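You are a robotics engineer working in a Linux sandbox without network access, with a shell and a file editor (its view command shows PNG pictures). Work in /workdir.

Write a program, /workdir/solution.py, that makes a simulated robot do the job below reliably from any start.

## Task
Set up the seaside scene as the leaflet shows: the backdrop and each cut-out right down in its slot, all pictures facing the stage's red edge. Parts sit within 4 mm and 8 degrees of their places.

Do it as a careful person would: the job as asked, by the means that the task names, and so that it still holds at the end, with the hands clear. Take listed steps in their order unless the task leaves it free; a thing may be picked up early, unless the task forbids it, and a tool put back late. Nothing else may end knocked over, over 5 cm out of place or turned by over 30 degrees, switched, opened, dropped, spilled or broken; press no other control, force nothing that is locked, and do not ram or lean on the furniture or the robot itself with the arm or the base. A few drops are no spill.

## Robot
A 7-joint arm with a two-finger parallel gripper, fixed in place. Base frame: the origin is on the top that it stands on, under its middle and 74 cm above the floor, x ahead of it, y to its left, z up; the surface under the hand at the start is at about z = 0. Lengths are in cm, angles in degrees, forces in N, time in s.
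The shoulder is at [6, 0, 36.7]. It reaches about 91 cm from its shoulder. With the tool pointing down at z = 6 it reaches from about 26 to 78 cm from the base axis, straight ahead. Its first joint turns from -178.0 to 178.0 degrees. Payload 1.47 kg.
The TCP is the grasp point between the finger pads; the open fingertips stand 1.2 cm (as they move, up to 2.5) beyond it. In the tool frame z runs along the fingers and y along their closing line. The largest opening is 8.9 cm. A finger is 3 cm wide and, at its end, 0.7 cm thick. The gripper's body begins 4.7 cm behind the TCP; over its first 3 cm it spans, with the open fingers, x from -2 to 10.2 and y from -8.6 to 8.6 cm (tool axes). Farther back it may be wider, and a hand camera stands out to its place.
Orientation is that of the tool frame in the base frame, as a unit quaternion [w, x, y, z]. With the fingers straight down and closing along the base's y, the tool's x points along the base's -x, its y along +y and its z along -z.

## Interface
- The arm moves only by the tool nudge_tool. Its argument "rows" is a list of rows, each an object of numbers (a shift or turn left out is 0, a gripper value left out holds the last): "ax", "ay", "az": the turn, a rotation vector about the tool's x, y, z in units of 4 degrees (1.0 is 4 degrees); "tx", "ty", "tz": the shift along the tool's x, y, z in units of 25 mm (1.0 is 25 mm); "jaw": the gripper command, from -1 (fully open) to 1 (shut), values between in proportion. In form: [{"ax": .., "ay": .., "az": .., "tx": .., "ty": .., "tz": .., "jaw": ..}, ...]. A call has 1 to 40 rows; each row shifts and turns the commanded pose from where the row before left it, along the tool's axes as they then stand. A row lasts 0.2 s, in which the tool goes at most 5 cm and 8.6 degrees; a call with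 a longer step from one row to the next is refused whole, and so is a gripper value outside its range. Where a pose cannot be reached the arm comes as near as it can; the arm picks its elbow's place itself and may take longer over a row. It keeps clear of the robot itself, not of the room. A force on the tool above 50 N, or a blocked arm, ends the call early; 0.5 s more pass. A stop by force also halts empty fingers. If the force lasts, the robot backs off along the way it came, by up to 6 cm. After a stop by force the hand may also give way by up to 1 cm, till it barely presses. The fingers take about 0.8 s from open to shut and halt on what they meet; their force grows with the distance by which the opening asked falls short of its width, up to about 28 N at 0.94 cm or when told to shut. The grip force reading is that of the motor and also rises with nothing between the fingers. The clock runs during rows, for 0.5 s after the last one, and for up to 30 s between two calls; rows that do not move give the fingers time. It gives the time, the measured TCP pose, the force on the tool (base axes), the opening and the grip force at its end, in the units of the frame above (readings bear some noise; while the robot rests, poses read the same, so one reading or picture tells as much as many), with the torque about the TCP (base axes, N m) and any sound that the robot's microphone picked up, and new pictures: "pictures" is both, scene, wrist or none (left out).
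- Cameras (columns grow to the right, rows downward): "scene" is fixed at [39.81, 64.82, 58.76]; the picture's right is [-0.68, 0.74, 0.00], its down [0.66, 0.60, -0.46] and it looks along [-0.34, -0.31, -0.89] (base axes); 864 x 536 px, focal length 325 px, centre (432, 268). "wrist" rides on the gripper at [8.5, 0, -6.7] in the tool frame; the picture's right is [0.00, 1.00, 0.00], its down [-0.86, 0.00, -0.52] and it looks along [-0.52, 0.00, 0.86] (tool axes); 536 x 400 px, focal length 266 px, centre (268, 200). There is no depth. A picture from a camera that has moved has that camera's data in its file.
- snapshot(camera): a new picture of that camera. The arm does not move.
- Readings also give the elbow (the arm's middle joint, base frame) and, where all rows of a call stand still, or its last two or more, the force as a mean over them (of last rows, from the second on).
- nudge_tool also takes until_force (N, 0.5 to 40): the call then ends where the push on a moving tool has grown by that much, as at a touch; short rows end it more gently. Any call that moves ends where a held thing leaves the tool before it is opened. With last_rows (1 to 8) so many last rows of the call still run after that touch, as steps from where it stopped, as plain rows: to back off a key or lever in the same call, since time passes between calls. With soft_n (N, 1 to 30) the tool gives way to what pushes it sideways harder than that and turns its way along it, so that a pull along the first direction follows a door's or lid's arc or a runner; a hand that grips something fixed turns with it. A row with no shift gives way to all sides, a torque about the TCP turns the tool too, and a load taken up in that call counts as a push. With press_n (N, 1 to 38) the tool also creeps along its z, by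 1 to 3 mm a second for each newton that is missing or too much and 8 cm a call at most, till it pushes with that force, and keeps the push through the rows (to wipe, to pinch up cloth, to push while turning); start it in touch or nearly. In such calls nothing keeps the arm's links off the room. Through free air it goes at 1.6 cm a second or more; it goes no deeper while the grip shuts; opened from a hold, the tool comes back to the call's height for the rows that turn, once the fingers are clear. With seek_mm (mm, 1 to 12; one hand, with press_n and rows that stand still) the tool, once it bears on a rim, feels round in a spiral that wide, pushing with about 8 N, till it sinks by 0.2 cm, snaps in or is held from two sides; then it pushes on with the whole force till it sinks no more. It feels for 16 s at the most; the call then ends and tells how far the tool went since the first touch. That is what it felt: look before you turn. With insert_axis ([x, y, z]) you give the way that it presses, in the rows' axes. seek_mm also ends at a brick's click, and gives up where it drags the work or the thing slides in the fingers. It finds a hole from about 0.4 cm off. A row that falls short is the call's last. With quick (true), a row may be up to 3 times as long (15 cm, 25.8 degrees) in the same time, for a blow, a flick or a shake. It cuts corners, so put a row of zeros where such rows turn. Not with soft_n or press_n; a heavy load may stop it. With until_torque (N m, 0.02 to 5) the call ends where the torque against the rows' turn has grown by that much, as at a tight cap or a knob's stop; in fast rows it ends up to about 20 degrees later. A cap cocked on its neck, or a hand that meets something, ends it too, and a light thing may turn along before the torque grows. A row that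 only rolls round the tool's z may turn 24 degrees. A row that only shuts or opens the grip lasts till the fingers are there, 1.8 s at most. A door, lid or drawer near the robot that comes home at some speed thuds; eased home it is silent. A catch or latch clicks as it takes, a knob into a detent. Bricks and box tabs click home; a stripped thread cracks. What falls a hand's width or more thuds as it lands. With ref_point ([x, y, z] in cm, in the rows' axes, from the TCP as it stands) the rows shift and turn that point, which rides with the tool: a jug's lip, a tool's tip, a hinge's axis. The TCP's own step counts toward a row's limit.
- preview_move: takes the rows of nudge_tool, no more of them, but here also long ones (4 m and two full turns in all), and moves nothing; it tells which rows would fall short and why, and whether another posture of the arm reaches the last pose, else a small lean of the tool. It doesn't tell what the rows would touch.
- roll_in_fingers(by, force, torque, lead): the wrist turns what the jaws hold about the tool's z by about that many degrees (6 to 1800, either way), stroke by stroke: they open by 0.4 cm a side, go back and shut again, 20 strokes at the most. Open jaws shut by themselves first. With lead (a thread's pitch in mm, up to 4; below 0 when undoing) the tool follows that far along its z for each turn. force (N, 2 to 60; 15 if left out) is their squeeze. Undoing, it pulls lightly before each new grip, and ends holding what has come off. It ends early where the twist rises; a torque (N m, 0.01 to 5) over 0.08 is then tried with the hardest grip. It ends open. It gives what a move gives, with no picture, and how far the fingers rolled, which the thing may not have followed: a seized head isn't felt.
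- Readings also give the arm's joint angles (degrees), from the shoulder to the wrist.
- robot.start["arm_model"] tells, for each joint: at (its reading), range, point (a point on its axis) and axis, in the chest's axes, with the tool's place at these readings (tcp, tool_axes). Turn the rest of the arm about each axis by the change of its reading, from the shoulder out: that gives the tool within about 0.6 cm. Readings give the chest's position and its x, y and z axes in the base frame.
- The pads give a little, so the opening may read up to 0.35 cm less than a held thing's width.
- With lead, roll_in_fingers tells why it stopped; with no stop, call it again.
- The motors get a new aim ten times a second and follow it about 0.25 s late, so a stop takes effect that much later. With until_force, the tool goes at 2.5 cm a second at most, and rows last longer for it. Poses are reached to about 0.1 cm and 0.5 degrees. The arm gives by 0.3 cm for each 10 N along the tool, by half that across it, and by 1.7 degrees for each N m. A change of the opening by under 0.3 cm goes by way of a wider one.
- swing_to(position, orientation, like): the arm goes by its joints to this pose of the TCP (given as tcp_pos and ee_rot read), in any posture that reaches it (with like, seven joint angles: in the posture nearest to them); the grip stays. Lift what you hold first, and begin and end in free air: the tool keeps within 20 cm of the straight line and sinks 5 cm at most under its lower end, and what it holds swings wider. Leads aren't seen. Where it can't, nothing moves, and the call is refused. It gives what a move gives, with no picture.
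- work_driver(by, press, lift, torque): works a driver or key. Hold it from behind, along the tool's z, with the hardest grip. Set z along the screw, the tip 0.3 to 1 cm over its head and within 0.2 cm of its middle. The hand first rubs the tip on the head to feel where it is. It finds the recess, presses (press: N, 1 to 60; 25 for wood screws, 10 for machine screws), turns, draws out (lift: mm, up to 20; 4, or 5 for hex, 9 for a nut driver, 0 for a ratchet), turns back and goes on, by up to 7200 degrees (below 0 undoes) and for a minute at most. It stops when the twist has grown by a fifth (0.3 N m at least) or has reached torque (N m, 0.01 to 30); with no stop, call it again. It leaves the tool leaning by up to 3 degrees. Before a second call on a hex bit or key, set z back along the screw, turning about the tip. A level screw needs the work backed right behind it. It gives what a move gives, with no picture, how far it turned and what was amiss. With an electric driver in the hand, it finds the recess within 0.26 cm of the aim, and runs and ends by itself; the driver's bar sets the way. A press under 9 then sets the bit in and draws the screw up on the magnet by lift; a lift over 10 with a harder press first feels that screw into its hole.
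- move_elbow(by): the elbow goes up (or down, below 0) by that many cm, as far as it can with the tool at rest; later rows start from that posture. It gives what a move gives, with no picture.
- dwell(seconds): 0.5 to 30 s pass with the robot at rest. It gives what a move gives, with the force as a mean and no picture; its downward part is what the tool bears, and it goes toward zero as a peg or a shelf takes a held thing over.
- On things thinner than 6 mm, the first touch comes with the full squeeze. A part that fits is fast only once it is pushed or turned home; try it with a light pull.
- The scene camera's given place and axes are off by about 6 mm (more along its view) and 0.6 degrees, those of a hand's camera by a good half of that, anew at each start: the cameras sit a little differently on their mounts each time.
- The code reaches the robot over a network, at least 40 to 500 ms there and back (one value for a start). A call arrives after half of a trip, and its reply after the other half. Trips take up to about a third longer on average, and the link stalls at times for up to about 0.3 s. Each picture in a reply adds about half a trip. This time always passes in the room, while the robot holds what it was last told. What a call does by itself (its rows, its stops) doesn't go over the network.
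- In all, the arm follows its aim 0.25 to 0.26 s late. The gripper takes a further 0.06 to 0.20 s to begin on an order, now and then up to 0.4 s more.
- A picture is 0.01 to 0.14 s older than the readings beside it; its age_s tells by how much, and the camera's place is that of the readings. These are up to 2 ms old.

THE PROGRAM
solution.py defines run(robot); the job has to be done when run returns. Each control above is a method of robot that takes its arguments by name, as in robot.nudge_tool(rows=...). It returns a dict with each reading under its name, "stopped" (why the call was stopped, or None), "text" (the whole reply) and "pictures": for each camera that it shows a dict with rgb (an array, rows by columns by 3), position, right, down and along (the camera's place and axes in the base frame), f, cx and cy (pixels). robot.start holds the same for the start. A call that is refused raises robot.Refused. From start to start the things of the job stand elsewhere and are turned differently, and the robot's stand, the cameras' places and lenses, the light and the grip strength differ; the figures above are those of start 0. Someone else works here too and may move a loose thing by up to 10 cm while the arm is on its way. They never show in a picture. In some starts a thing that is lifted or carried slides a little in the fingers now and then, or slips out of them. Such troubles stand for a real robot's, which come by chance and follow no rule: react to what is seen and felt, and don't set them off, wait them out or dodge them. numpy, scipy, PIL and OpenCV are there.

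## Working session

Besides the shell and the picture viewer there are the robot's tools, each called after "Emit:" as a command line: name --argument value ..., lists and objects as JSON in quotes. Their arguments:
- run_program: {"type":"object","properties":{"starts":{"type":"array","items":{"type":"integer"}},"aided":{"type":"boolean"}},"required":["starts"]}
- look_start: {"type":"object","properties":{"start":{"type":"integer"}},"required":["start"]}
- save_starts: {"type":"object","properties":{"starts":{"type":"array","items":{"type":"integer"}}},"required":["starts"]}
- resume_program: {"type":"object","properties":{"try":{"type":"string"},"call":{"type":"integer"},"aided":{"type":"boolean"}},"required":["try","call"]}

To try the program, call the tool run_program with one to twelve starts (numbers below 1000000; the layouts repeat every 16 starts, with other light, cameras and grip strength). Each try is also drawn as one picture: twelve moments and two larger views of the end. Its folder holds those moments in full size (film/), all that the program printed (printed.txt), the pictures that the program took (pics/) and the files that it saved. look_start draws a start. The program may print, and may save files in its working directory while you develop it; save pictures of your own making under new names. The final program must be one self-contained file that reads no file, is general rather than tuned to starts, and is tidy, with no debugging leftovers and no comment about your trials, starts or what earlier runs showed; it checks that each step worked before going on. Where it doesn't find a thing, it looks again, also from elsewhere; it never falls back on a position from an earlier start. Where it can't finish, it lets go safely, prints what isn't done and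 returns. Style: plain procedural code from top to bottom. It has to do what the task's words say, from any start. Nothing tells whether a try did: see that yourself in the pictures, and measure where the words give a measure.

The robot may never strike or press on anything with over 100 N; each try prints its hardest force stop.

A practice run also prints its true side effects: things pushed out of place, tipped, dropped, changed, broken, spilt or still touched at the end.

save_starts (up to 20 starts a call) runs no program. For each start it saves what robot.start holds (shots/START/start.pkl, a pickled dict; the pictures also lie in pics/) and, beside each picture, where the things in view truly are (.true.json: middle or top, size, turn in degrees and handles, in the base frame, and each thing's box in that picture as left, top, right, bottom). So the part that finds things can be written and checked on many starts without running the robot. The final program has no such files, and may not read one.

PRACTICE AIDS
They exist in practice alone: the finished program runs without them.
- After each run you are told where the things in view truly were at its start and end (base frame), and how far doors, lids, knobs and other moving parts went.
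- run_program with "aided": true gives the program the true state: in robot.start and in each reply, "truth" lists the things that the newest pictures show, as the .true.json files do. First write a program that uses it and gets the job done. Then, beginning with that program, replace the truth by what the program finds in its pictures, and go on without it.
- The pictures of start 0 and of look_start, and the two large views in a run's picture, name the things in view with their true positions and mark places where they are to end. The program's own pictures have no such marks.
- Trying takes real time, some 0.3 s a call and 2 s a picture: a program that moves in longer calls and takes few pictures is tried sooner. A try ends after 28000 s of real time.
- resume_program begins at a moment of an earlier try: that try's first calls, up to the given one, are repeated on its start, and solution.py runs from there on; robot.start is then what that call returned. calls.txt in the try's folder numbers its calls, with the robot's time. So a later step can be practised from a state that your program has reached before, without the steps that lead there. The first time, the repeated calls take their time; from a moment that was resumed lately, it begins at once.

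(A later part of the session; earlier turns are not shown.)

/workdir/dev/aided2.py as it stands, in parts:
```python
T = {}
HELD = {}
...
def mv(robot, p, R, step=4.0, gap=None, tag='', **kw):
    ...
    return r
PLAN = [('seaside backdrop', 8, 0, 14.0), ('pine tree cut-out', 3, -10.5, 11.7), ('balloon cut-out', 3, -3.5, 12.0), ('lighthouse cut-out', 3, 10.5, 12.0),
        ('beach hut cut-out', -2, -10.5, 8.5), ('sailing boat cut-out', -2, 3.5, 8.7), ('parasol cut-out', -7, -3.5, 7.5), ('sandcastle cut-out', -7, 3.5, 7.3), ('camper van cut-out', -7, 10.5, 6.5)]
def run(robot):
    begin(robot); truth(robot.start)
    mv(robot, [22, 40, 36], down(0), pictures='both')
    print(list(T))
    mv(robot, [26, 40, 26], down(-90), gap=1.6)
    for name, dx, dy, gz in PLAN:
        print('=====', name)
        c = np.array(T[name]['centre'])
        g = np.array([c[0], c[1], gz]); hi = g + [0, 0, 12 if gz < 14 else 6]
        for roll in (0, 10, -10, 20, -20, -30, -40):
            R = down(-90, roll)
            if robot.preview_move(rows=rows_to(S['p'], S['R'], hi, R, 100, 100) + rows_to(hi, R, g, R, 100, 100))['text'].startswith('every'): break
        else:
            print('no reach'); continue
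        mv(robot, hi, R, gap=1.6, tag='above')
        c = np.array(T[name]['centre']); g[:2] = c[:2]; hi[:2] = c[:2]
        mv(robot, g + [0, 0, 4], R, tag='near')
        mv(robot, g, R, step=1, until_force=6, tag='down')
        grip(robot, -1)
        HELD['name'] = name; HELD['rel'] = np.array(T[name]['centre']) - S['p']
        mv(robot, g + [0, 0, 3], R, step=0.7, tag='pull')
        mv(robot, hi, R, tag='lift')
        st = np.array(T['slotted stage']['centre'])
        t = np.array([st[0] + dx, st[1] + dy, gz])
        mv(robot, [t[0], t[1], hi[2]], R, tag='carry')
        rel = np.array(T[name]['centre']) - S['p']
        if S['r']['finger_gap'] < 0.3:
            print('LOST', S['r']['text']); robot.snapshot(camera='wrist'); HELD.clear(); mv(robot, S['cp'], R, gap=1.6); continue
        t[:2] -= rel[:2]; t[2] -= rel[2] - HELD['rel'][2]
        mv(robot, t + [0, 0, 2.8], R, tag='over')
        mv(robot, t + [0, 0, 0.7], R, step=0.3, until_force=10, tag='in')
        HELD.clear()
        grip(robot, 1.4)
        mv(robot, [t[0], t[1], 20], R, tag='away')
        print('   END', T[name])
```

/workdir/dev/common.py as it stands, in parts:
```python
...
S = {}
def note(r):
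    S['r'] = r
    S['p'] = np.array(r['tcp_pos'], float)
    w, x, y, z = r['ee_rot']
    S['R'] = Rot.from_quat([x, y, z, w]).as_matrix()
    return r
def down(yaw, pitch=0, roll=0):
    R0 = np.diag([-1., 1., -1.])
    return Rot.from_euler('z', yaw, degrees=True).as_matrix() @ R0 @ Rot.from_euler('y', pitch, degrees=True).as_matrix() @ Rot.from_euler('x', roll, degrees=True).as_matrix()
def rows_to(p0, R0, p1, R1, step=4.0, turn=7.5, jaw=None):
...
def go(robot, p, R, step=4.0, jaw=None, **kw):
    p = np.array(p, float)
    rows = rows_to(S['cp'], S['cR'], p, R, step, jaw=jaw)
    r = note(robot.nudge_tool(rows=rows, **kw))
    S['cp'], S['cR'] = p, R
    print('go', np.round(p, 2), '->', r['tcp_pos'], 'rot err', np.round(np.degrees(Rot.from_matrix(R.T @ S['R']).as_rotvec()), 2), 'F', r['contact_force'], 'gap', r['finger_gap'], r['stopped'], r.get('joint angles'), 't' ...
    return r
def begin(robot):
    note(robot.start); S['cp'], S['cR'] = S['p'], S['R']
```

```bash
cd /workdir; ls runs; for d in runs/0{08,09,10,11,12,13,14,15}_*; do echo "#### $d"; grep -E 'SLID|LOST|no reach|MOVED|Trace|Error' $d/printed.txt | grep -v 'MOVED.*cut-out \[.*-> \[\(17\|22\|27\|32\|37\)\.' | cut -c1-220 | head -20; done
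```

```text
002_start1
003_start0
004_start3
005_start3
006_start0
007_start0
008_start1
008_start2
008_start4
008_start5
008_start6
008_start7
008_start8
008_start9
#### runs/008_start1
   MOVED balloon cut-out [27.0, 39.5, 7.6] -90.0 -> [26.9, 39.5, 7.3] -90.0 1 t 70.1
#### runs/008_start2
   MOVED pine tree cut-out [27.0, 32.5, 7.7] -90.0 -> [26.9, 32.5, 7.0] -90.0 1 t 45.1
   MOVED sandcastle cut-out [16.9, 46.6, 6.0] -90.0 -> [16.9, 46.5, 4.8] -90.0 0 t 160.8
#### runs/008_start4
   MOVED seaside backdrop [32.0, 43.0, 9.1] -90.0 -> [32.3, 43.0, 9.1] -90.0 3 t 59.4
pull   t 88.8 [19.53, 21.45, 11.54] err [ 0.03 -0.05  0.04] F [0.9, -0.2, -0.7] gap 0.61 27.6  [] | d [-0.03  0.04 -0.97] yaw -90.0 tilt 0 z [3.4, 10.8] SLID
lift   t 90.0 [19.49, 21.57, 20.43] err [-0.01  0.07 -0.07] F [-0.1, 0.3, -0.1] gap 0.61 26.9  [] | d [ 0.01  0.02 -0.96] yaw -90.0 tilt 0 z [12.3, 19.7] SLID
carry  t 91.4 [22.05, 32.51, 20.56] err [0.05 0.01 0.06] F [-0.1, 0.3, -0.2] gap 0.61 27.7  [] | d [-0.05  0.08 -0.99] yaw -90.0 tilt 0 z [12.4, 19.8] SLID
over   t 92.8 [22.3, 32.47, 12.42] err [ 0.25 -0.04  0.13] F [-0.7, 1.3, 0.7] gap 0.61 27.2  [] | d [ 0.    0.02 -0.95] yaw -90.0 tilt 0 z [4.3, 11.7] SLID
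in     t 94.6 [22.13, 32.52, 11.35] err [0.08 0.01 1.16] F [0.1, 0.3, 0.2] gap 0.61 27.4 stopped in row 6: the force on the tool changed by as much a [] | d [-0.03  0.07 -0.98] yaw -90.0 tilt 0 z [3.2, 10.6] SLID
#### runs/008_start5
   MOVED balloon cut-out [32.0, 34.5, 7.7] -90.0 -> [31.8, 34.5, 7.3] -90.0 2 t 56.0
no reach
#### runs/008_start6
carry  t 60.2 [27.0, 39.42, 24.05] err [ 0.   -0.08  0.05] F [0.6, -0.8, -0.5] gap 0.58 26.6  [] | d [ 0.01  0.06 -0.46] yaw -90.0 tilt 0 z [12.9, 23.8] SLID
over   t 61.6 [26.97, 39.4, 15.29] err [-0.03 -0.02  0.03] F [-0.3, -0.4, -0.6] gap 0.58 26.9  [] | d [ 0.04  0.08 -0.4 ] yaw -90.0 tilt 0 z [4.1, 15.0] SLID
in     t 64.2 [27.07, 39.41, 13.11] err [ 0.07 -0.01 -0.05] F [-0.1, 0.9, 0.1] gap 0.58 27.4  [] | d [-0.06  0.07 -0.42] yaw -90.0 tilt 0 z [1.9, 12.8] SLID
   MOVED seaside backdrop [31.9, 43.0, 9.2] -90.0 -> [32.2, 43.0, 9.1] -90.0 2 t 87.2
carry  t 101.8 [21.93, 32.59, 20.49] err [-0.07  0.09 -0.01] F [-1.4, 0.8, 0.6] gap 0.61 27.1  [] | d [-0.01 -0.   -0.55] yaw -90.0 tilt 0 z [12.7, 20.1] SLID
over   t 103.2 [22.04, 32.45, 11.96] err [ 0.01 -0.04  0.11] F [0.1, -0.4, -0.5] gap 0.61 27.4  [] | d [-0.02  0.04 -0.62] yaw -90.0 tilt 0 z [4.1, 11.6] SLID
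in     t 105.7 [22.08, 32.45, 9.82] err [ 0.05 -0.04  0.07] F [-3.4, -0.9, 0.7] gap 0.61 27.4  [] | d [-0.06  0.04 -0.58] yaw -90.0 tilt 1 z [2.0, 9.4] SLID
carry  t 121.4 [21.97, 46.57, 20.93] err [-0.03  0.07  0.23] F [-0.1, -0.1, -0.8] gap 0.63 27.2  [] | d [ 0.09 -0.04 -0.59] yaw -90.0 tilt 0 z [12.8, 21.3] SLID
over   t 123.0 [22.16, 46.46, 12.04] err [ 0.19 -0.11 -0.05] F [0.3, 0.0, -0.7] gap 0.63 27.3  [] | d [ 0.1  -0.03 -0.6 ] yaw -90.0 tilt 0 z [3.9, 12.4] SLID
in     t 125.2 [22.04, 46.52, 10.2] err [ 0.07 -0.05  0.21] F [-2.5, 2.2, 2.0] gap 0.63 27.0  [] | d [ 0.02  0.01 -0.66] yaw -90.0 tilt 0 z [2.1, 10.6] SLID
over   t 166.0 [17.03, 46.46, 9.87] err [-0.04 -0.01 -0.13] F [-0.1, -0.2, -0.1] gap 0.58 27.6  [] | d [-0.03 -0.01 -0.51] yaw -90.0 tilt 0 z [3.3, 9.2] SLID
in     t 168.4 [17.07, 46.44, 8.45] err [ 0.   -0.03  0.55] F [0.3, 0.3, 0.7] gap 0.58 27.4 stopped in row 7: the force on the tool changed by as much a [] | d [-0.07  0.01 -0.59] yaw -90.0 tilt 1 z [1.9, 7.8] SLID
pull   t 180.6 [18.6, 64.54, 9.56] err [0.1  0.04 0.06] F [0.1, 0.3, 0.2] gap 0.01 15.3  [] | d [-0.08 -0.13 -3.01] yaw -90.0 tilt 1 z [1.3, 6.9] SLID
lift   t 181.7 [18.55, 64.63, 9.77] err [ 0.05  0.13 -8.73] F [-0.4, 0.7, 0.1] gap 0.01 22.8 stopped in row 1: the held thing left the tool; the commande [] | d [-0.03 -0.22 -3.22] yaw -90.0 tilt 0 z [1.3, 6.9] SLID
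carry  t 183.4 [17.05, 53.55, 18.24] err [ 0.05  0.05 -0.26] F [-0.4, 0.1, 0.1] gap 0.01 22.8  [] | d [  1.47  10.86 -11.69] yaw -90.0 tilt 0 z [1.3, 6.9] SLID
LOST clock: 183.4
#### runs/008_start7
no reach
#### runs/008_start8
#### runs/008_start9
   MOVED seaside backdrop [32.1, 42.9, 10.5] -90.0 -> [32.0, 43.1, 9.1] -90.0 0 t 26.3
over   t 45.3 [27.14, 32.61, 14.37] err [ 0.17  0.18 -0.15] F [-0.8, -0.4, 0.1] gap 0.6 27.4  [] | d [-0.03 -0.06 -0.53] yaw -90.0 tilt 1 z [3.6, 14.0] SLID
in     t 47.8 [27.05, 32.56, 12.96] err [0.08 0.13 0.54] F [-0.8, 0.7, 0.4] gap 0.6 27.4 stopped in row 8: the force on the tool changed by as much a [] | d [-0.04 -0.01 -0.52] yaw -90.0 tilt 1 z [2.3, 12.6] SLID
over   t 67.8 [27.02, 39.39, 14.67] err [ 0.09 -0.12 -0.07] F [0.5, 0.6, -0.3] gap 0.61 27.2  [] | d [-0.06 -0.02 -0.62] yaw -90.0 tilt 0 z [3.2, 14.1] SLID
in     t 70.4 [27.1, 39.55, 13.34] err [0.17 0.04 0.7 ] F [-0.4, -0.7, 0.4] gap 0.61 26.8 stopped in row 8: the force on the tool changed by as much a [] | d [-0.04  0.02 -0.69] yaw -90.0 tilt 0 z [1.9, 12.8] SLID
lift   t 126.0 [29.34, 21.7, 20.52] err [-0.16  0.1  -0.18] F [-0.6, -0.7, 1.3] gap 0.6 27.5  [] | d [-0.09 -0.04 -0.31] yaw -90.0 tilt 0 z [12.7, 21.2] SLID
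carry  t 128.4 [21.85, 46.32, 20.72] err [-0.15 -0.18  0.02] F [0.6, -0.3, -0.3] gap 0.6 27.4  [] | d [-0.   -0.06 -0.31] yaw -90.0 tilt 0 z [12.9, 21.4] SLID
over   t 130.7 [22.08, 46.37, 11.98] err [ 0.13 -0.15  0.17] F [0.4, -0.4, -0.1] gap 0.6 27.2  [] | d [-0.03 -0.01 -0.37] yaw -90.0 tilt 0 z [4.1, 12.6] SLID
in     t 133.1 [22.01, 46.59, 9.71] err [0.06 0.07 0.  ] F [0.5, 0.0, 0.1] gap 0.6 27.6  [] | d [-0.06 -0.03 -0.4 ] yaw -90.0 tilt 0 z [1.9, 10.4] SLID
carry  t 151.1 [17.36, 39.55, 19.62] err [0.36 0.05 0.12] F [-0.3, 0.4, -0.2] gap 0.59 27.6  [] | d [ 0.04  0.04 -0.1 ] yaw -90.0 tilt 5 z [12.9, 20.2] SLID
over   t 152.6 [17.11, 39.73, 10.19] err [ 0.15  0.08 -0.21] F [0.4, 0.1, 0.8] gap 0.59 27.8  [] | d [-0.01  0.06 -0.17] yaw -90.0 tilt 5 z [3.5, 10.8] SLID
in     t 154.2 [17.07, 39.81, 9.68] err [0.11 0.16 1.38] F [0.0, -0.6, 1.1] gap 0.59 27.7 stopped in row 4: the force on the tool changed by as much a [] | d [ 0.03  0.08 -0.16] yaw -90.0 tilt 5 z [3.0, 10.3] SLID
#### runs/009_*
#### runs/010_*
#### runs/011_*
#### runs/012_*
#### runs/013_*
#### runs/014_*
#### runs/015_*grep: runs/009_*/printed.txt: No such file or directory
grep: runs/010_*/printed.txt: No such file or directory
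grep: runs/011_*/printed.txt: No such file or directory
grep: runs/012_*/printed.txt: No such file or directory
grep: runs/013_*/printed.txt: No such file or directory
grep: runs/014_*/printed.txt: No such file or directory
grep: runs/015_*/printed.txt: No such file or directory
```

```bash
cd /workdir; cat dev/common.py > solution.py; cat >> solution.py <<'EOF'
def run(robot):
    begin(robot)
    go(robot, [28, 10, 24], down(-90), jaw=0.72)
    f = open('log.txt', 'w')
    def test(p, R):
        hi = np.array(p, float); hi[2] += 2.0
        out = np.array(p, float) + [5, 0, 6]
        rows = rows_to(S['cp'], S['cR'], out, R, 100, 60) + rows_to(out, R, hi, R, 100, 100) + rows_to(hi, R, np.array(p, float), R, 100, 100)
        t = robot.preview_move(rows=rows)['text']
        if t.startswith('every'): return 'OK      '
        import re
        m = re.search(r'short by ([\d.]+)', t)
        return ('A' if 'another posture' in t else '-') + ('b' if 'body' in t else 'j' if 'joint' in t else 's') + f'{float(m.group(1)):4.1f}  '
    rolls = (-75, -60, -50, -40, -30, -15, 0, 15, 30, 40, 50, 60, 75)
    for yaw in (-90, 90):
        if yaw == 90:
            R = down(90); q = Rot.from_matrix(R).as_quat()
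            r = note(robot.swing_to(position=[30., 0., 24.], orientation=[float(q[3]), float(q[0]), float(q[1]), float(q[2])], like=[0, -30, 0, 160, 0, 50, 90]))
            S['cp'], S['cR'] = np.array([30., 0, 24]), R
            print(r['joint angles'], file=f)
        print('yaw', yaw, rolls, file=f)
        for lean in (0, 3, 8):
            for z in (7.2, 8.5):
                print(lean, z, ''.join(test([19.5, -1, z], Rot.from_euler('y', lean, degrees=True).as_matrix() @ down(yaw, roll)) for roll in rolls), file=f, flush=True)
EOF
```

```text
(no output)
```

Emit:
run_program --starts '[3]' --aided true

```text
start 3: the program ran to its end; ended at 27 s after 158 calls; force stops 0; side effects: none; picture: runs/009_start3/film.png
truly, at the start (base frame, cm): seaside backdrop middle [39.0, 46.0, 8.5], turned -90.0 degrees; lighthouse cut-out middle [29.5, -1.0, 6.8], turned -90.0 degrees; balloon cut-out middle [27.5, 49.5, 6.7], turned -90.0 degrees; pine tree cut-out middle [27.5, 57.0, 6.4], turned -90.0 degrees; sailing boat cut-out middle [29.5, 6.6, 5.5], turned -90.0 degrees; beach hut cut-out middle [19.5, 6.5, 5.0], turned -90.0 degrees; camper van cut-out middle [18.5, 49.5, 4.1], turned -90.0 degrees; sandcastle cut-out middle [19.5, -1.0, 4.2], turned -90.0 degrees; parasol cut-out middle [18.5, 57.0, 4.7], turned -90.0 degrees; slotted stage middle [24.0, 28.0, 2.2], turned -90.0 degrees; cut-out board middle [27.5, 28.0, 2.1], turned -90.0 degrees
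truly, at the end (base frame, cm): seaside backdrop middle [39.0, 46.0, 8.5], turned -90.0 degrees; lighthouse cut-out middle [29.5, -1.0, 6.8], turned -90.0 degrees; balloon cut-out middle [27.5, 49.5, 6.7], turned -90.0 degrees; pine tree cut-out middle [27.5, 57.0, 6.4], turned -90.0 degrees; sailing boat cut-out middle [29.5, 6.6, 5.5], turned -90.0 degrees; beach hut cut-out middle [19.5, 6.5, 5.0], turned -90.0 degrees; camper van cut-out middle [18.5, 49.5, 4.1], turned -90.0 degrees; sandcastle cut-out middle [19.5, -1.0, 4.2], turned -90.0 degrees; parasol cut-out middle [18.5, 57.0, 4.7], turned -90.0 degrees; seaside scene leaflet middle [54.6, -6.7, 13.3], turned -91.0 degrees; slotted stage middle [24.0, 28.0, 2.2], turned -90.0 degrees; red t-shirt middle [24.4, -29.0, 3.4]; cut-out board middle [27.5, 28.0, 2.1], turned -90.0 degrees
go [28. 10. 24.] -> [28.06, 9.97, 23.99] rot err [-0.    0.16  0.  ] F [-0.1, 0.0, -0.2] gap 1.24 None [28.8, -42.7, -5.0, 167.3, -3.9, 55.2, -62.6] t 3.0
```

```bash
cd /workdir; ls runs/009*; cat runs/009*/log.txt
```

```text
calls.txt
film
film.png
log.txt
pics
printed.txt
solution.py
yaw -90 (-75, -60, -50, -40, -30, -15, 0, 15, 30, 40, 50, 60, 75)
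0 7.2 -b 2.1  -b 1.6  -b 0.7  -b 1.0  -b 0.9  -j 4.3  -j 5.4  -j 2.9  OK      -b 0.5  -b 1.0  -b 1.7  -b 0.4  
0 8.5 -b 1.4  -b 0.5  -b 0.7  -b 0.8  -b 1.7  -j 4.3  -j 5.1  -j 3.3  -b 1.9  OK      OK      -b 0.4  -b 1.3  
3 7.2 -b 1.7  -b 1.2  -b 0.5  -b 0.7  -b 0.7  -b 3.2  -b 4.2  -j 0.7  OK      OK      -b 0.6  -b 1.4  -b 2.0  
3 8.5 -b 1.1  Ab 2.2  -b 0.4  -b 0.5  -b 0.5  -b 3.3  -j 3.3  -b 1.5  OK      OK      OK      OK      -b 1.1  
8 7.2 -b 1.8  OK      OK      OK      -b 1.8  -b 2.1  -b 1.3  OK      OK      OK      OK      OK      -b 1.7  
8 8.5 -b 0.5  OK      Ab 1.5  -b 1.7  -b 1.7  -b 1.6  -j 1.1  OK      OK      OK      OK      OK      -b 0.5  
[-1.4, -43.5, 1.4, 167.8, 1.3, 55.5, 88.9]
yaw 90 (-75, -60, -50, -40, -30, -15, 0, 15, 30, 40, 50, 60, 75)
0 7.2 -b 2.1  -b 1.7  -b 1.0  -b 0.5  Ab 0.9  -j 3.1  -j 5.3  -j 4.3  -b 0.9  -b 1.0  -b 0.7  -b 0.3  -b 2.1  
0 8.5 -b 1.3  -b 0.4  OK      OK      -b 1.6  -j 3.3  -j 5.1  -j 3.8  -b 1.0  -b 0.8  -j 0.8  -b 0.4  -b 1.3  
3 7.2 -b 1.6  -b 1.2  -b 0.6  OK      OK      -j 0.8  -b 4.1  -b 3.2  -b 0.7  -b 0.7  -b 0.4  -b 1.2  -b 1.7  
3 8.5 -b 1.1  OK      OK      OK      OK      -b 1.5  -j 3.3  -b 3.1  -b 0.5  -b 0.5  -b 0.4  Ab 2.0  -b 1.0  
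8 7.2 -b 1.7  OK      OK      OK      OK      OK      -b 1.5  -b 2.2  Ab 1.0  OK      OK      OK      -b 1.7  
8 8.5 -b 0.4  OK      OK      OK      OK      OK      -j 1.1  -b 1.6  -b 1.7  -b 1.8  OK      OK      -b 0.4  
```

```bash
cd /workdir; python3 - <<'EOF'
s=open('dev/aided2.py').read()
s="import builtins\nLOG=open('log.txt','w')\ndef print(*a): builtins.print(*a, file=LOG, flush=True)\n"+s
s=s.replace("""        for roll in (0, 10, -10, 20, -20, -30, -40):
            R = down(-90, roll)
            if robot.preview_move(rows=rows_to(S['p'], S['R'], hi, R, 100, 100) + rows_to(hi, R, g, R, 100, 100))['text'].startswith('every'): break
""","""        r = note(robot.move_elbow(by=30)); print('elbow', r['joint angles'], r['tcp_pos'], np.round(S['cp'], 2)); S['cp'], S['cR'] = S['p'], S['R']
        for roll in (0, 10, -10, 20, -20, -30, -40):
            R = down(-90, roll)
            tx = robot.preview_move(rows=rows_to(S['p'], S['R'], hi, R, 100, 100) + rows_to(hi, R, g, R, 100, 100))['text']
            if tx.startswith('every'): break
            print(roll, tx)
""")
s=s.replace("robot.snapshot(camera='wrist'); HELD.clear(); mv(robot, S['cp'], R, gap=1.6); continue","HELD.clear(); mv(robot, S['cp'], R, gap=1.6, pictures='both'); print('FELL', T[name]); return")
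s=s.replace("mv(robot, t + [0, 0, 0.7], R, step=0.3, until_force=10, tag='in')","mv(robot, t + [0, 0, 1.3], R, step=0.3, until_force=10, tag='in')")
s=s.replace("print('   END', T[name])","print('   END', T[name])\n        if abs(T[name]['foot_top_z'][0] - 1.9) > 0.15: print('BAD'); robot.snapshot(camera='wrist')")
s=s.replace("'pine tree cut-out', 3, -10.5, 11.7","'pine tree cut-out', 3, -10.5, 11.9")
open('dev/aided3.py','w').write(s)
EOF
cat dev/common.py dev/aided3.py > solution.py
```

```text
(no output)
```

Emit:
run_program --starts '[10,11,12,13,14,15,16,17,18,20,21,22]' --aided true

```text
start 10: the program ran to its end; ended at 200 s after 121 calls; force stops 0; side effects: none; picture: runs/010_start10/film.png
truly, at the start (base frame, cm): seaside backdrop middle [39.0, 61.0, 8.5], turned -90.0 degrees; lighthouse cut-out middle [29.5, 14.0, 6.8], turned -90.0 degrees; balloon cut-out middle [27.5, 64.5, 6.7], turned -90.0 degrees; pine tree cut-out middle [27.5, 72.0, 6.4], turned -90.0 degrees; sailing boat cut-out middle [29.5, 21.6, 5.5], turned -90.0 degrees; beach hut cut-out middle [19.5, 21.5, 5.0], turned -90.0 degrees; camper van cut-out middle [18.5, 64.5, 4.1], turned -90.0 degrees; sandcastle cut-out middle [19.5, 14.0, 4.2], turned -90.0 degrees; parasol cut-out middle [18.5, 72.0, 4.7], turned -90.0 degrees; slotted stage middle [24.0, 43.0, 2.2], turned -90.0 degrees; cut-out board middle [27.5, 43.0, 2.1], turned -90.0 degrees
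truly, at the end (base frame, cm): seaside backdrop middle [32.0, 42.9, 9.1], turned -90.0 degrees; lighthouse cut-out middle [27.0, 53.4, 7.4], turned -89.0 degrees; balloon cut-out middle [27.0, 39.5, 7.3], turned -90.0 degrees; pine tree cut-out middle [27.0, 32.5, 7.0], turned -90.0 degrees; sailing boat cut-out middle [22.0, 46.6, 6.1], turned -90.0 degrees; beach hut cut-out middle [22.0, 33.4, 6.2], turned -90.0 degrees; camper van cut-out middle [17.0, 53.5, 4.7], turned -90.0 degrees; sandcastle cut-out middle [17.0, 46.5, 4.8], turned -90.0 degrees; parasol cut-out middle [17.0, 39.5, 5.3], turned -90.0 degrees; slotted stage middle [24.0, 43.0, 2.2], turned -90.0 degrees; cut-out board middle [27.5, 43.0, 2.1], turned -90.0 degrees

start 11: the program ran to its end; ended at 186 s after 121 calls; force stops 0; side effects: none; picture: runs/010_start11/film.png
truly, at the start (base frame, cm): seaside backdrop middle [39.0, 61.0, 8.5], turned -90.0 degrees; lighthouse cut-out middle [29.5, 14.0, 6.8], turned -90.0 degrees; balloon cut-out middle [27.5, 64.5, 6.7], turned -90.0 degrees; pine tree cut-out middle [27.5, 72.0, 6.4], turned -90.0 degrees; sailing boat cut-out middle [29.5, 21.6, 5.5], turned -90.0 degrees; beach hut cut-out middle [19.5, 21.5, 5.0], turned -90.0 degrees; camper van cut-out middle [18.5, 64.5, 4.1], turned -90.0 degrees; sandcastle cut-out middle [19.5, 14.0, 4.2], turned -90.0 degrees; parasol cut-out middle [18.5, 72.0, 4.7], turned -90.0 degrees; seaside scene leaflet middle [54.0, 8.5, 13.3], turned -90.0 degrees; cut-out board middle [27.5, 43.0, 2.1], turned -90.0 degrees; slotted stage middle [24.0, 43.0, 2.2], turned -90.0 degrees
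truly, at the end (base frame, cm): seaside backdrop middle [32.0, 43.0, 9.1], turned -90.0 degrees; lighthouse cut-out middle [27.0, 53.5, 7.4], turned -90.0 degrees; balloon cut-out middle [27.0, 39.5, 7.3], turned -90.0 degrees; pine tree cut-out middle [27.0, 32.5, 7.0], turned -90.0 degrees; sailing boat cut-out middle [22.0, 46.5, 6.1], turned -90.0 degrees; camper van cut-out middle [17.0, 53.6, 4.7], turned -90.0 degrees; sandcastle cut-out middle [17.0, 46.5, 4.8], turned -90.0 degrees; parasol cut-out middle [17.0, 39.5, 5.3], turned -90.0 degrees; slotted stage middle [24.0, 43.0, 2.2], turned -90.0 degrees; cut-out board middle [27.5, 43.0, 2.1], turned -90.0 degrees

start 12: the program ran to its end; ended at 169 s after 122 calls; force stops 0; side effects: none; picture: runs/010_start12/film.png
truly, at the start (base frame, cm): seaside backdrop middle [39.0, 61.0, 8.5], turned -90.0 degrees; lighthouse cut-out middle [29.5, 14.0, 6.8], turned -90.0 degrees; balloon cut-out middle [27.5, 64.5, 6.7], turned -90.0 degrees; pine tree cut-out middle [27.5, 72.0, 6.4], turned -90.0 degrees; sailing boat cut-out middle [29.5, 21.6, 5.5], turned -90.0 degrees; beach hut cut-out middle [19.5, 21.5, 5.0], turned -90.0 degrees; camper van cut-out middle [18.5, 64.5, 4.1], turned -90.0 degrees; sandcastle cut-out middle [19.5, 14.0, 4.2], turned -90.0 degrees; parasol cut-out middle [18.5, 72.0, 4.7], turned -90.0 degrees
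truly, at the end (base frame, cm): seaside backdrop middle [32.3, 43.0, 9.1], turned -90.0 degrees; lighthouse cut-out middle [27.0, 53.5, 7.4], turned -90.0 degrees; balloon cut-out middle [29.4, 39.6, 7.8], turned -90.0 degrees; pine tree cut-out middle [27.0, 32.5, 7.0], turned -90.0 degrees; sailing boat cut-out middle [22.0, 46.5, 6.1], turned -90.0 degrees; beach hut cut-out middle [22.0, 32.5, 5.6], turned -90.0 degrees; camper van cut-out middle [17.0, 53.5, 4.7], turned -90.0 degrees; sandcastle cut-out middle [17.0, 46.5, 4.8], turned -90.0 degrees; parasol cut-out middle [17.0, 39.5, 5.3], turned -90.0 degrees; slotted stage middle [24.0, 43.0, 2.2], turned -90.0 degrees; cut-out board middle [27.5, 43.0, 2.1], turned -90.0 degrees

start 13: the program ran to its end; ended at 211 s after 121 calls; force stops 0; side effects: none; picture: runs/010_start13/film.png
truly, at the start (base frame, cm): seaside backdrop middle [39.0, 61.0, 8.5], turned -90.0 degrees; lighthouse cut-out middle [29.5, 14.0, 6.8], turned -90.0 degrees; balloon cut-out middle [27.5, 64.5, 6.7], turned -90.0 degrees; pine tree cut-out middle [27.5, 72.0, 6.4], turned -90.0 degrees; sailing boat cut-out middle [29.5, 21.6, 5.5], turned -90.0 degrees; beach hut cut-out middle [19.5, 21.5, 5.0], turned -90.0 degrees; camper van cut-out middle [18.5, 64.5, 4.1], turned -90.0 degrees; sandcastle cut-out middle [19.5, 14.0, 4.2], turned -90.0 degrees; parasol cut-out middle [18.5, 72.0, 4.7], turned -90.0 degrees; slotted stage middle [24.0, 43.0, 2.2], turned -90.0 degrees; cut-out board middle [27.5, 43.0, 2.1], turned -90.0 degrees; seaside scene leaflet middle [54.0, 8.5, 13.3], turned -90.0 degrees
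truly, at the end (base frame, cm): seaside backdrop middle [32.0, 43.0, 9.1], turned -90.0 degrees; lighthouse cut-out middle [27.0, 53.5, 7.4], turned -90.0 degrees; balloon cut-out middle [27.2, 39.6, 7.3], turned -90.0 degrees; pine tree cut-out middle [27.0, 32.5, 7.0], turned -90.0 degrees; sailing boat cut-out middle [22.0, 46.5, 6.1], turned -90.0 degrees; beach hut cut-out middle [22.0, 32.5, 5.6], turned -90.0 degrees; camper van cut-out middle [17.0, 53.5, 4.7], turned -90.0 degrees; sandcastle cut-out middle [17.0, 46.6, 4.8], turned -90.0 degrees; parasol cut-out middle [17.0, 39.5, 5.3], turned -90.0 degrees; slotted stage middle [24.0, 43.0, 2.2], turned -90.0 degrees; cut-out board middle [27.5, 43.0, 2.1], turned -90.0 degrees

start 14: the program ran to its end; ended at 215 s after 121 calls; force stops 0; side effects: none; picture: runs/010_start14/film.png
truly, at the start (base frame, cm): seaside backdrop middle [39.0, 61.0, 8.5], turned -90.0 degrees; lighthouse cut-out middle [29.5, 14.0, 6.8], turned -90.0 degrees; balloon cut-out middle [27.5, 64.5, 6.7], turned -90.0 degrees; pine tree cut-out middle [27.5, 72.0, 6.4], turned -90.0 degrees; sailing boat cut-out middle [29.5, 21.6, 5.5], turned -90.0 degrees; beach hut cut-out middle [19.5, 21.5, 5.0], turned -90.0 degrees; camper van cut-out middle [18.5, 64.5, 4.1], turned -90.0 degrees; sandcastle cut-out middle [19.5, 14.0, 4.2], turned -90.0 degrees; parasol cut-out middle [18.5, 72.0, 4.7], turned -90.0 degrees; slotted stage middle [24.0, 43.0, 2.2], turned -90.0 degrees; cut-out board middle [27.5, 43.0, 2.1], turned -90.0 degrees
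truly, at the end (base frame, cm): seaside backdrop middle [32.0, 43.0, 9.1], turned -90.0 degrees; lighthouse cut-out middle [27.0, 53.5, 7.4], turned -90.0 degrees; balloon cut-out middle [27.0, 39.5, 7.3], turned -90.0 degrees; pine tree cut-out middle [27.0, 32.5, 7.0], turned -90.0 degrees; sailing boat cut-out middle [22.0, 46.5, 6.1], turned -89.0 degrees; beach hut cut-out middle [22.0, 32.5, 5.6], turned -90.0 degrees; camper van cut-out middle [17.0, 53.5, 4.7], turned -90.0 degrees; sandcastle cut-out middle [17.0, 46.5, 4.8], turned -90.0 degrees; parasol cut-out middle [17.0, 39.5, 5.3], turned -90.0 degrees; slotted stage middle [24.0, 43.0, 2.2], turned -90.0 degrees; cut-out board middle [27.5, 43.0, 2.1], turned -90.0 degrees

start 15: the program ran to its end; ended at 170 s after 126 calls; force stops 0; side effects: none; picture: runs/010_start15/film.png
truly, at the start (base frame, cm): seaside backdrop middle [39.0, 61.0, 8.5], turned -90.0 degrees; lighthouse cut-out middle [29.5, 14.0, 6.8], turned -90.0 degrees; balloon cut-out middle [27.5, 64.5, 6.7], turned -90.0 degrees; pine tree cut-out middle [27.5, 72.0, 6.4], turned -90.0 degrees; sailing boat cut-out middle [29.5, 21.6, 5.5], turned -90.0 degrees; beach hut cut-out middle [19.5, 21.5, 5.0], turned -90.0 degrees; camper van cut-out middle [18.5, 64.5, 4.1], turned -90.0 degrees; sandcastle cut-out middle [19.5, 14.0, 4.2], turned -90.0 degrees; parasol cut-out middle [18.5, 72.0, 4.7], turned -90.0 degrees; slotted stage middle [24.0, 43.0, 2.2], turned -90.0 degrees; cut-out board middle [27.5, 43.0, 2.1], turned -90.0 degrees
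truly, at the end (base frame, cm): seaside backdrop middle [32.3, 43.0, 9.1], turned -90.0 degrees; lighthouse cut-out middle [21.3, 53.8, 3.6], turned -91.0 degrees; balloon cut-out middle [29.4, 39.5, 7.8], turned -90.0 degrees; pine tree cut-out middle [27.0, 32.5, 7.0], turned -90.0 degrees; sailing boat cut-out middle [22.0, 46.6, 6.1], turned -90.0 degrees; beach hut cut-out middle [22.0, 32.5, 5.6], turned -90.0 degrees; camper van cut-out middle [17.2, 53.5, 6.7], turned -90.0 degrees; sandcastle cut-out middle [9.9, 46.6, 0.3], turned -82.0 degrees; parasol cut-out middle [11.8, 39.2, 2.2], turned -94.0 degrees; slotted stage middle [24.0, 43.0, 2.2], turned -90.0 degrees; cut-out board middle [27.5, 43.0, 2.1], turned -90.0 degrees

start 16: the program ran to its end; ended at 174 s after 121 calls; force stops 0; side effects: none; picture: runs/010_start16/film.png
truly, at the start (base frame, cm): seaside backdrop middle [39.0, 61.0, 8.5], turned -90.0 degrees; lighthouse cut-out middle [29.5, 14.0, 6.8], turned -90.0 degrees; balloon cut-out middle [27.5, 64.5, 6.7], turned -90.0 degrees; pine tree cut-out middle [27.5, 72.0, 6.4], turned -90.0 degrees; sailing boat cut-out middle [29.5, 21.6, 5.5], turned -90.0 degrees; beach hut cut-out middle [19.5, 21.5, 5.0], turned -90.0 degrees; camper van cut-out middle [18.5, 64.5, 4.1], turned -90.0 degrees; sandcastle cut-out middle [19.5, 14.0, 4.2], turned -90.0 degrees; parasol cut-out middle [18.5, 72.0, 4.7], turned -90.0 degrees; slotted stage middle [24.0, 43.0, 2.2], turned -90.0 degrees; cut-out board middle [27.5, 43.0, 2.1], turned -90.0 degrees
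truly, at the end (base frame, cm): seaside backdrop middle [32.0, 43.1, 9.1], turned -90.0 degrees; lighthouse cut-out middle [27.0, 53.5, 7.4], turned -90.0 degrees; balloon cut-out middle [27.0, 39.5, 7.3], turned -90.0 degrees; pine tree cut-out middle [27.0, 32.5, 7.0], turned -90.0 degrees; sailing boat cut-out middle [22.0, 46.5, 6.1], turned -90.0 degrees; beach hut cut-out middle [22.0, 32.5, 5.6], turned -90.0 degrees; camper van cut-out middle [17.0, 53.5, 4.7], turned -90.0 degrees; sandcastle cut-out middle [17.0, 46.5, 4.8], turned -90.0 degrees; parasol cut-out middle [17.0, 39.5, 5.3], turned -90.0 degrees; slotted stage middle [24.0, 43.0, 2.2], turned -90.0 degrees; cut-out board middle [27.5, 43.0, 2.1], turned -90.0 degrees

start 17: the program ran to its end; ended at 198 s after 122 calls; force stops 0; side effects: none; picture: runs/010_start17/film.png
truly, at the start (base frame, cm): seaside backdrop middle [39.0, 61.0, 8.5], turned -90.0 degrees; lighthouse cut-out middle [29.5, 14.0, 6.8], turned -90.0 degrees; balloon cut-out middle [27.5, 64.5, 6.7], turned -90.0 degrees; pine tree cut-out middle [27.5, 72.0, 6.4], turned -90.0 degrees; sailing boat cut-out middle [29.5, 21.6, 5.5], turned -90.0 degrees; beach hut cut-out middle [19.5, 21.5, 5.0], turned -90.0 degrees; camper van cut-out middle [18.5, 64.5, 4.1], turned -90.0 degrees; sandcastle cut-out middle [19.5, 14.0, 4.2], turned -90.0 degrees; parasol cut-out middle [18.5, 72.0, 4.7], turned -90.0 degrees; slotted stage middle [24.0, 43.0, 2.2], turned -90.0 degrees; cut-out board middle [27.5, 43.0, 2.1], turned -90.0 degrees; seaside scene leaflet middle [53.5, 8.5, 13.3], turned -90.0 degrees
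truly, at the end (base frame, cm): seaside backdrop middle [32.0, 43.1, 9.1], turned -90.0 degrees; lighthouse cut-out middle [27.0, 53.6, 7.4], turned -90.0 degrees; balloon cut-out middle [27.0, 39.5, 7.3], turned -90.0 degrees; pine tree cut-out middle [27.2, 32.5, 7.0], turned -90.0 degrees; sailing boat cut-out middle [22.0, 47.3, 6.6], turned -90.0 degrees; beach hut cut-out middle [24.3, 32.6, 5.9], turned -90.0 degrees; camper van cut-out middle [17.0, 53.5, 4.7], turned -90.0 degrees; sandcastle cut-out middle [17.0, 46.5, 4.8], turned -90.0 degrees; parasol cut-out middle [17.0, 39.5, 5.3], turned -90.0 degrees; slotted stage middle [24.0, 43.0, 2.2], turned -90.0 degrees; cut-out board middle [27.5, 43.0, 2.1], turned -90.0 degrees

start 18: the program ran to its end; ended at 188 s after 121 calls; force stops 0; side effects: none; picture: runs/010_start18/film.png
truly, at the start (base frame, cm): seaside backdrop middle [39.0, 61.0, 8.5], turned -90.0 degrees; lighthouse cut-out middle [29.5, 14.0, 6.8], turned -90.0 degrees; balloon cut-out middle [27.5, 64.5, 6.7], turned -90.0 degrees; pine tree cut-out middle [27.5, 72.0, 6.4], turned -90.0 degrees; sailing boat cut-out middle [29.5, 21.6, 5.5], turned -90.0 degrees; beach hut cut-out middle [19.5, 21.5, 5.0], turned -90.0 degrees; camper van cut-out middle [18.5, 64.5, 4.1], turned -90.0 degrees; sandcastle cut-out middle [19.5, 14.0, 4.2], turned -90.0 degrees; parasol cut-out middle [18.5, 72.0, 4.7], turned -90.0 degrees; slotted stage middle [24.0, 43.0, 2.2], turned -90.0 degrees; cut-out board middle [27.5, 43.0, 2.1], turned -90.0 degrees
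truly, at the end (base frame, cm): seaside backdrop middle [32.0, 42.9, 9.1], turned -90.0 degrees; lighthouse cut-out middle [27.0, 53.5, 7.4], turned -90.0 degrees; balloon cut-out middle [27.0, 39.5, 7.3], turned -90.0 degrees; pine tree cut-out middle [27.0, 32.5, 7.0], turned -90.0 degrees; sailing boat cut-out middle [22.0, 46.6, 6.1], turned -90.0 degrees; beach hut cut-out middle [22.0, 31.5, 6.3], turned -91.0 degrees; camper van cut-out middle [17.0, 53.6, 4.7], turned -90.0 degrees; sandcastle cut-out middle [17.0, 46.5, 4.8], turned -90.0 degrees; parasol cut-out middle [17.0, 39.5, 5.3], turned -90.0 degrees; slotted stage middle [24.0, 43.0, 2.2], turned -90.0 degrees; cut-out board middle [27.5, 43.0, 2.1], turned -90.0 degrees

start 20: the program ran to its end; ended at 192 s after 121 calls; force stops 0; side effects: none; picture: runs/010_start20/film.png
truly, at the start (base frame, cm): seaside backdrop middle [39.0, 61.0, 8.5], turned -90.0 degrees; lighthouse cut-out middle [29.5, 14.0, 6.8], turned -90.0 degrees; balloon cut-out middle [27.5, 64.5, 6.7], turned -90.0 degrees; pine tree cut-out middle [27.5, 72.0, 6.4], turned -90.0 degrees; sailing boat cut-out middle [29.5, 21.6, 5.5], turned -90.0 degrees; beach hut cut-out middle [19.5, 21.5, 5.0], turned -90.0 degrees; camper van cut-out middle [18.5, 64.5, 4.1], turned -90.0 degrees; sandcastle cut-out middle [19.5, 14.0, 4.2], turned -90.0 degrees; parasol cut-out middle [18.5, 72.0, 4.7], turned -90.0 degrees; slotted stage middle [24.0, 43.0, 2.2], turned -90.0 degrees
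truly, at the end (base frame, cm): seaside backdrop middle [32.0, 43.0, 9.1], turned -90.0 degrees; lighthouse cut-out middle [27.0, 53.4, 7.4], turned -90.0 degrees; balloon cut-out middle [27.0, 39.6, 7.3], turned -90.0 degrees; pine tree cut-out middle [27.0, 32.5, 7.0], turned -90.0 degrees; sailing boat cut-out middle [22.0, 46.6, 6.1], turned -90.0 degrees; beach hut cut-out middle [22.0, 32.5, 5.6], turned -90.0 degrees; camper van cut-out middle [17.0, 53.5, 4.7], turned -90.0 degrees; sandcastle cut-out middle [17.0, 46.5, 4.8], turned -90.0 degrees; parasol cut-out middle [17.0, 39.5, 5.3], turned -90.0 degrees; slotted stage middle [24.0, 43.0, 2.2], turned -90.0 degrees; cut-out board middle [27.5, 43.0, 2.1], turned -90.0 degrees

start 21: the program ran to its end; ended at 19 s after 12 calls; force stops 0; side effects: none; picture: runs/010_start21/film.png
truly, at the start (base frame, cm): seaside backdrop middle [44.0, 56.0, 8.5], turned -90.0 degrees; lighthouse cut-out middle [34.5, 9.0, 6.8], turned -90.0 degrees; balloon cut-out middle [32.5, 59.5, 6.7], turned -90.0 degrees; pine tree cut-out middle [32.5, 67.0, 6.4], turned -90.0 degrees; sailing boat cut-out middle [34.5, 16.6, 5.5], turned -90.0 degrees; beach hut cut-out middle [24.5, 16.5, 5.0], turned -90.0 degrees; camper van cut-out middle [23.5, 59.5, 4.1], turned -90.0 degrees; sandcastle cut-out middle [24.5, 9.0, 4.2], turned -90.0 degrees; parasol cut-out middle [23.5, 67.0, 4.7], turned -90.0 degrees; slotted stage middle [29.0, 38.0, 2.2], turned -90.0 degrees; cut-out board middle [32.5, 38.0, 2.1], turned -90.0 degrees
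truly, at the end (base frame, cm): seaside backdrop middle [36.9, 48.9, 6.1], turned -92.0 degrees; lighthouse cut-out middle [34.5, 9.0, 6.8], turned -90.0 degrees; balloon cut-out middle [31.9, 59.5, 6.7], turned -90.0 degrees; pine tree cut-out middle [32.5, 67.0, 6.4], turned -90.0 degrees; sailing boat cut-out middle [34.5, 16.6, 5.5], turned -90.0 degrees; beach hut cut-out middle [24.5, 16.5, 5.0], turned -90.0 degrees; camper van cut-out middle [23.5, 59.5, 4.1], turned -90.0 degrees; sandcastle cut-out middle [24.5, 9.0, 4.2], turned -90.0 degrees; parasol cut-out middle [23.5, 67.0, 4.7], turned -90.0 degrees; slotted stage middle [29.0, 38.0, 2.2], turned -90.0 degrees; cut-out board middle [32.5, 38.0, 2.1], turned -90.0 degrees; seaside scene leaflet middle [58.5, 2.3, 13.3], turned -90.0 degrees

start 22: the program ran to its end; ended at 179 s after 123 calls; force stops 0; side effects: none; picture: runs/010_start22/film.png
truly, at the start (base frame, cm): seaside backdrop middle [39.0, 61.0, 8.5], turned -90.0 degrees; lighthouse cut-out middle [29.5, 14.0, 6.8], turned -90.0 degrees; balloon cut-out middle [27.5, 64.5, 6.7], turned -90.0 degrees; pine tree cut-out middle [27.5, 72.0, 6.4], turned -90.0 degrees; sailing boat cut-out middle [29.5, 21.6, 5.5], turned -90.0 degrees; beach hut cut-out middle [19.5, 21.5, 5.0], turned -90.0 degrees; camper van cut-out middle [18.5, 64.5, 4.1], turned -90.0 degrees; sandcastle cut-out middle [19.5, 14.0, 4.2], turned -90.0 degrees; parasol cut-out middle [18.5, 72.0, 4.7], turned -90.0 degrees; seaside scene leaflet middle [54.4, 8.2, 13.3], turned -89.0 degrees; cut-out board middle [27.5, 43.0, 2.1], turned -90.0 degrees; slotted stage middle [24.0, 43.0, 2.2], turned -90.0 degrees
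truly, at the end (base frame, cm): seaside backdrop middle [32.0, 42.9, 9.9], turned -90.0 degrees; lighthouse cut-out middle [27.0, 53.5, 7.4], turned -90.0 degrees; balloon cut-out middle [27.0, 39.6, 7.3], turned -90.0 degrees; pine tree cut-out middle [23.1, 32.6, 3.6], turned -90.0 degrees; sailing boat cut-out middle [22.0, 46.6, 6.1], turned -90.0 degrees; beach hut cut-out middle [22.2, 32.6, 7.6], turned -89.0 degrees; camper van cut-out middle [17.0, 53.6, 4.7], turned -90.0 degrees; sandcastle cut-out middle [17.0, 46.5, 4.8], turned -90.0 degrees; parasol cut-out middle [17.0, 39.6, 5.3], turned -90.0 degrees; slotted stage middle [24.0, 43.0, 2.2], turned -90.0 degrees; cut-out board middle [27.5, 43.0, 2.1], turned -90.0 degrees
```

```bash
cd /workdir; cat > dev/slips.py <<'EOF'
import sys,glob,re
for d in sorted(glob.glob(f'runs/{sys.argv[1]}_*')):
    print('##',d); name=''; last=None
    for l in open(d+'/log.txt'):
        if l.startswith('====='): name=l[6:-1]; last=None
        if 'SLID' in l:
            m=re.search(r'\| d \[(.*?)\] yaw (\S+) tilt (\d+)',l); v=[float(x) for x in m.group(1).split()]+[float(m.group(3))]
            if last is None or max(abs(a-b) for a,b in zip(v[:3],last[:3]))>0.25 or abs(v[3]-last[3])>1: print('  ',name,l.split()[0],v, 'gap',l.split('gap')[1].split()[0])
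            last=v
        if re.search('FELL|BAD|no reach',l) or ('MOVED' in l and name not in l): print('  ',name,l[:200].strip())
EOF
python3 dev/slips.py 010
```

```text
## runs/010_start10
## runs/010_start11
   sandcastle cut-out pull [-0.01, -0.03, -0.84, 1.0] gap 0.58
## runs/010_start12
   pine tree cut-out over [0.06, 0.07, -0.46, 0.0] gap 0.6
   balloon cut-out carry [-0.02, -0.04, -0.61, 0.0] gap 0.58
   balloon cut-out BAD
   camper van cut-out carry [0.05, 0.01, -0.58, 1.0] gap 0.61
   camper van cut-out over [-0.01, -0.1, -1.23, 1.0] gap 0.61
## runs/010_start13
## runs/010_start14
## runs/010_start15
   balloon cut-out MOVED seaside backdrop [32.0, 43.0, 9.1] -90.0 -> [32.3, 43.0, 9.1] -90.0 2 t 61.3
   balloon cut-out BAD
   lighthouse cut-out BAD
   parasol cut-out BAD
   sandcastle cut-out MOVED parasol cut-out [12.9, 39.5, 3.8] -90.0 -> [11.8, 39.2, 2.2] -94.0 124 t 138.0
   sandcastle cut-out BAD
   camper van cut-out BAD
## runs/010_start16
## runs/010_start17
   seaside backdrop carry [-0.12, -0.06, -0.53, 0.0] gap 0.6
   beach hut cut-out BAD
   parasol cut-out pull [0.04, -0.02, -0.12, 2.0] gap 0.62
## runs/010_start18
   beach hut cut-out lift [-0.02, 0.17, -0.94, 3.0] gap 0.59
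   parasol cut-out carry [0.04, 0.07, -0.32, 2.0] gap 0.59
## runs/010_start20
## runs/010_start21
   seaside backdrop MOVED balloon cut-out [32.5, 59.5, 6.7] -90.0 -> [31.9, 59.5, 6.7] -90.0 8 t 17.8
   seaside backdrop carry [0.0, 10.95, -8.32, 48.0] gap 0.0
   seaside backdrop FELL {'name': 'seaside backdrop', 'centre': [36.9, 48.9, 6.1], 'size': [27.0, 0.6, 14.4], 'yaw': -92.0, 'tilt': 48, 'foot_top_z': [1.0, 11.1]}
## runs/010_start22
   seaside backdrop in [0.03, -0.11, -0.02, 2.0] gap 0.61
   pine tree cut-out MOVED seaside backdrop [32.2, 42.9, 9.9] -90.0 -> [31.6, 42.9, 9.9] -90.0 5 t 43.9
   pine tree cut-out BAD
   balloon cut-out MOVED seaside backdrop [31.7, 42.9, 9.9] -90.0 -> [32.1, 42.9, 9.9] -90.0 4 t 64.5
   beach hut cut-out BAD
```

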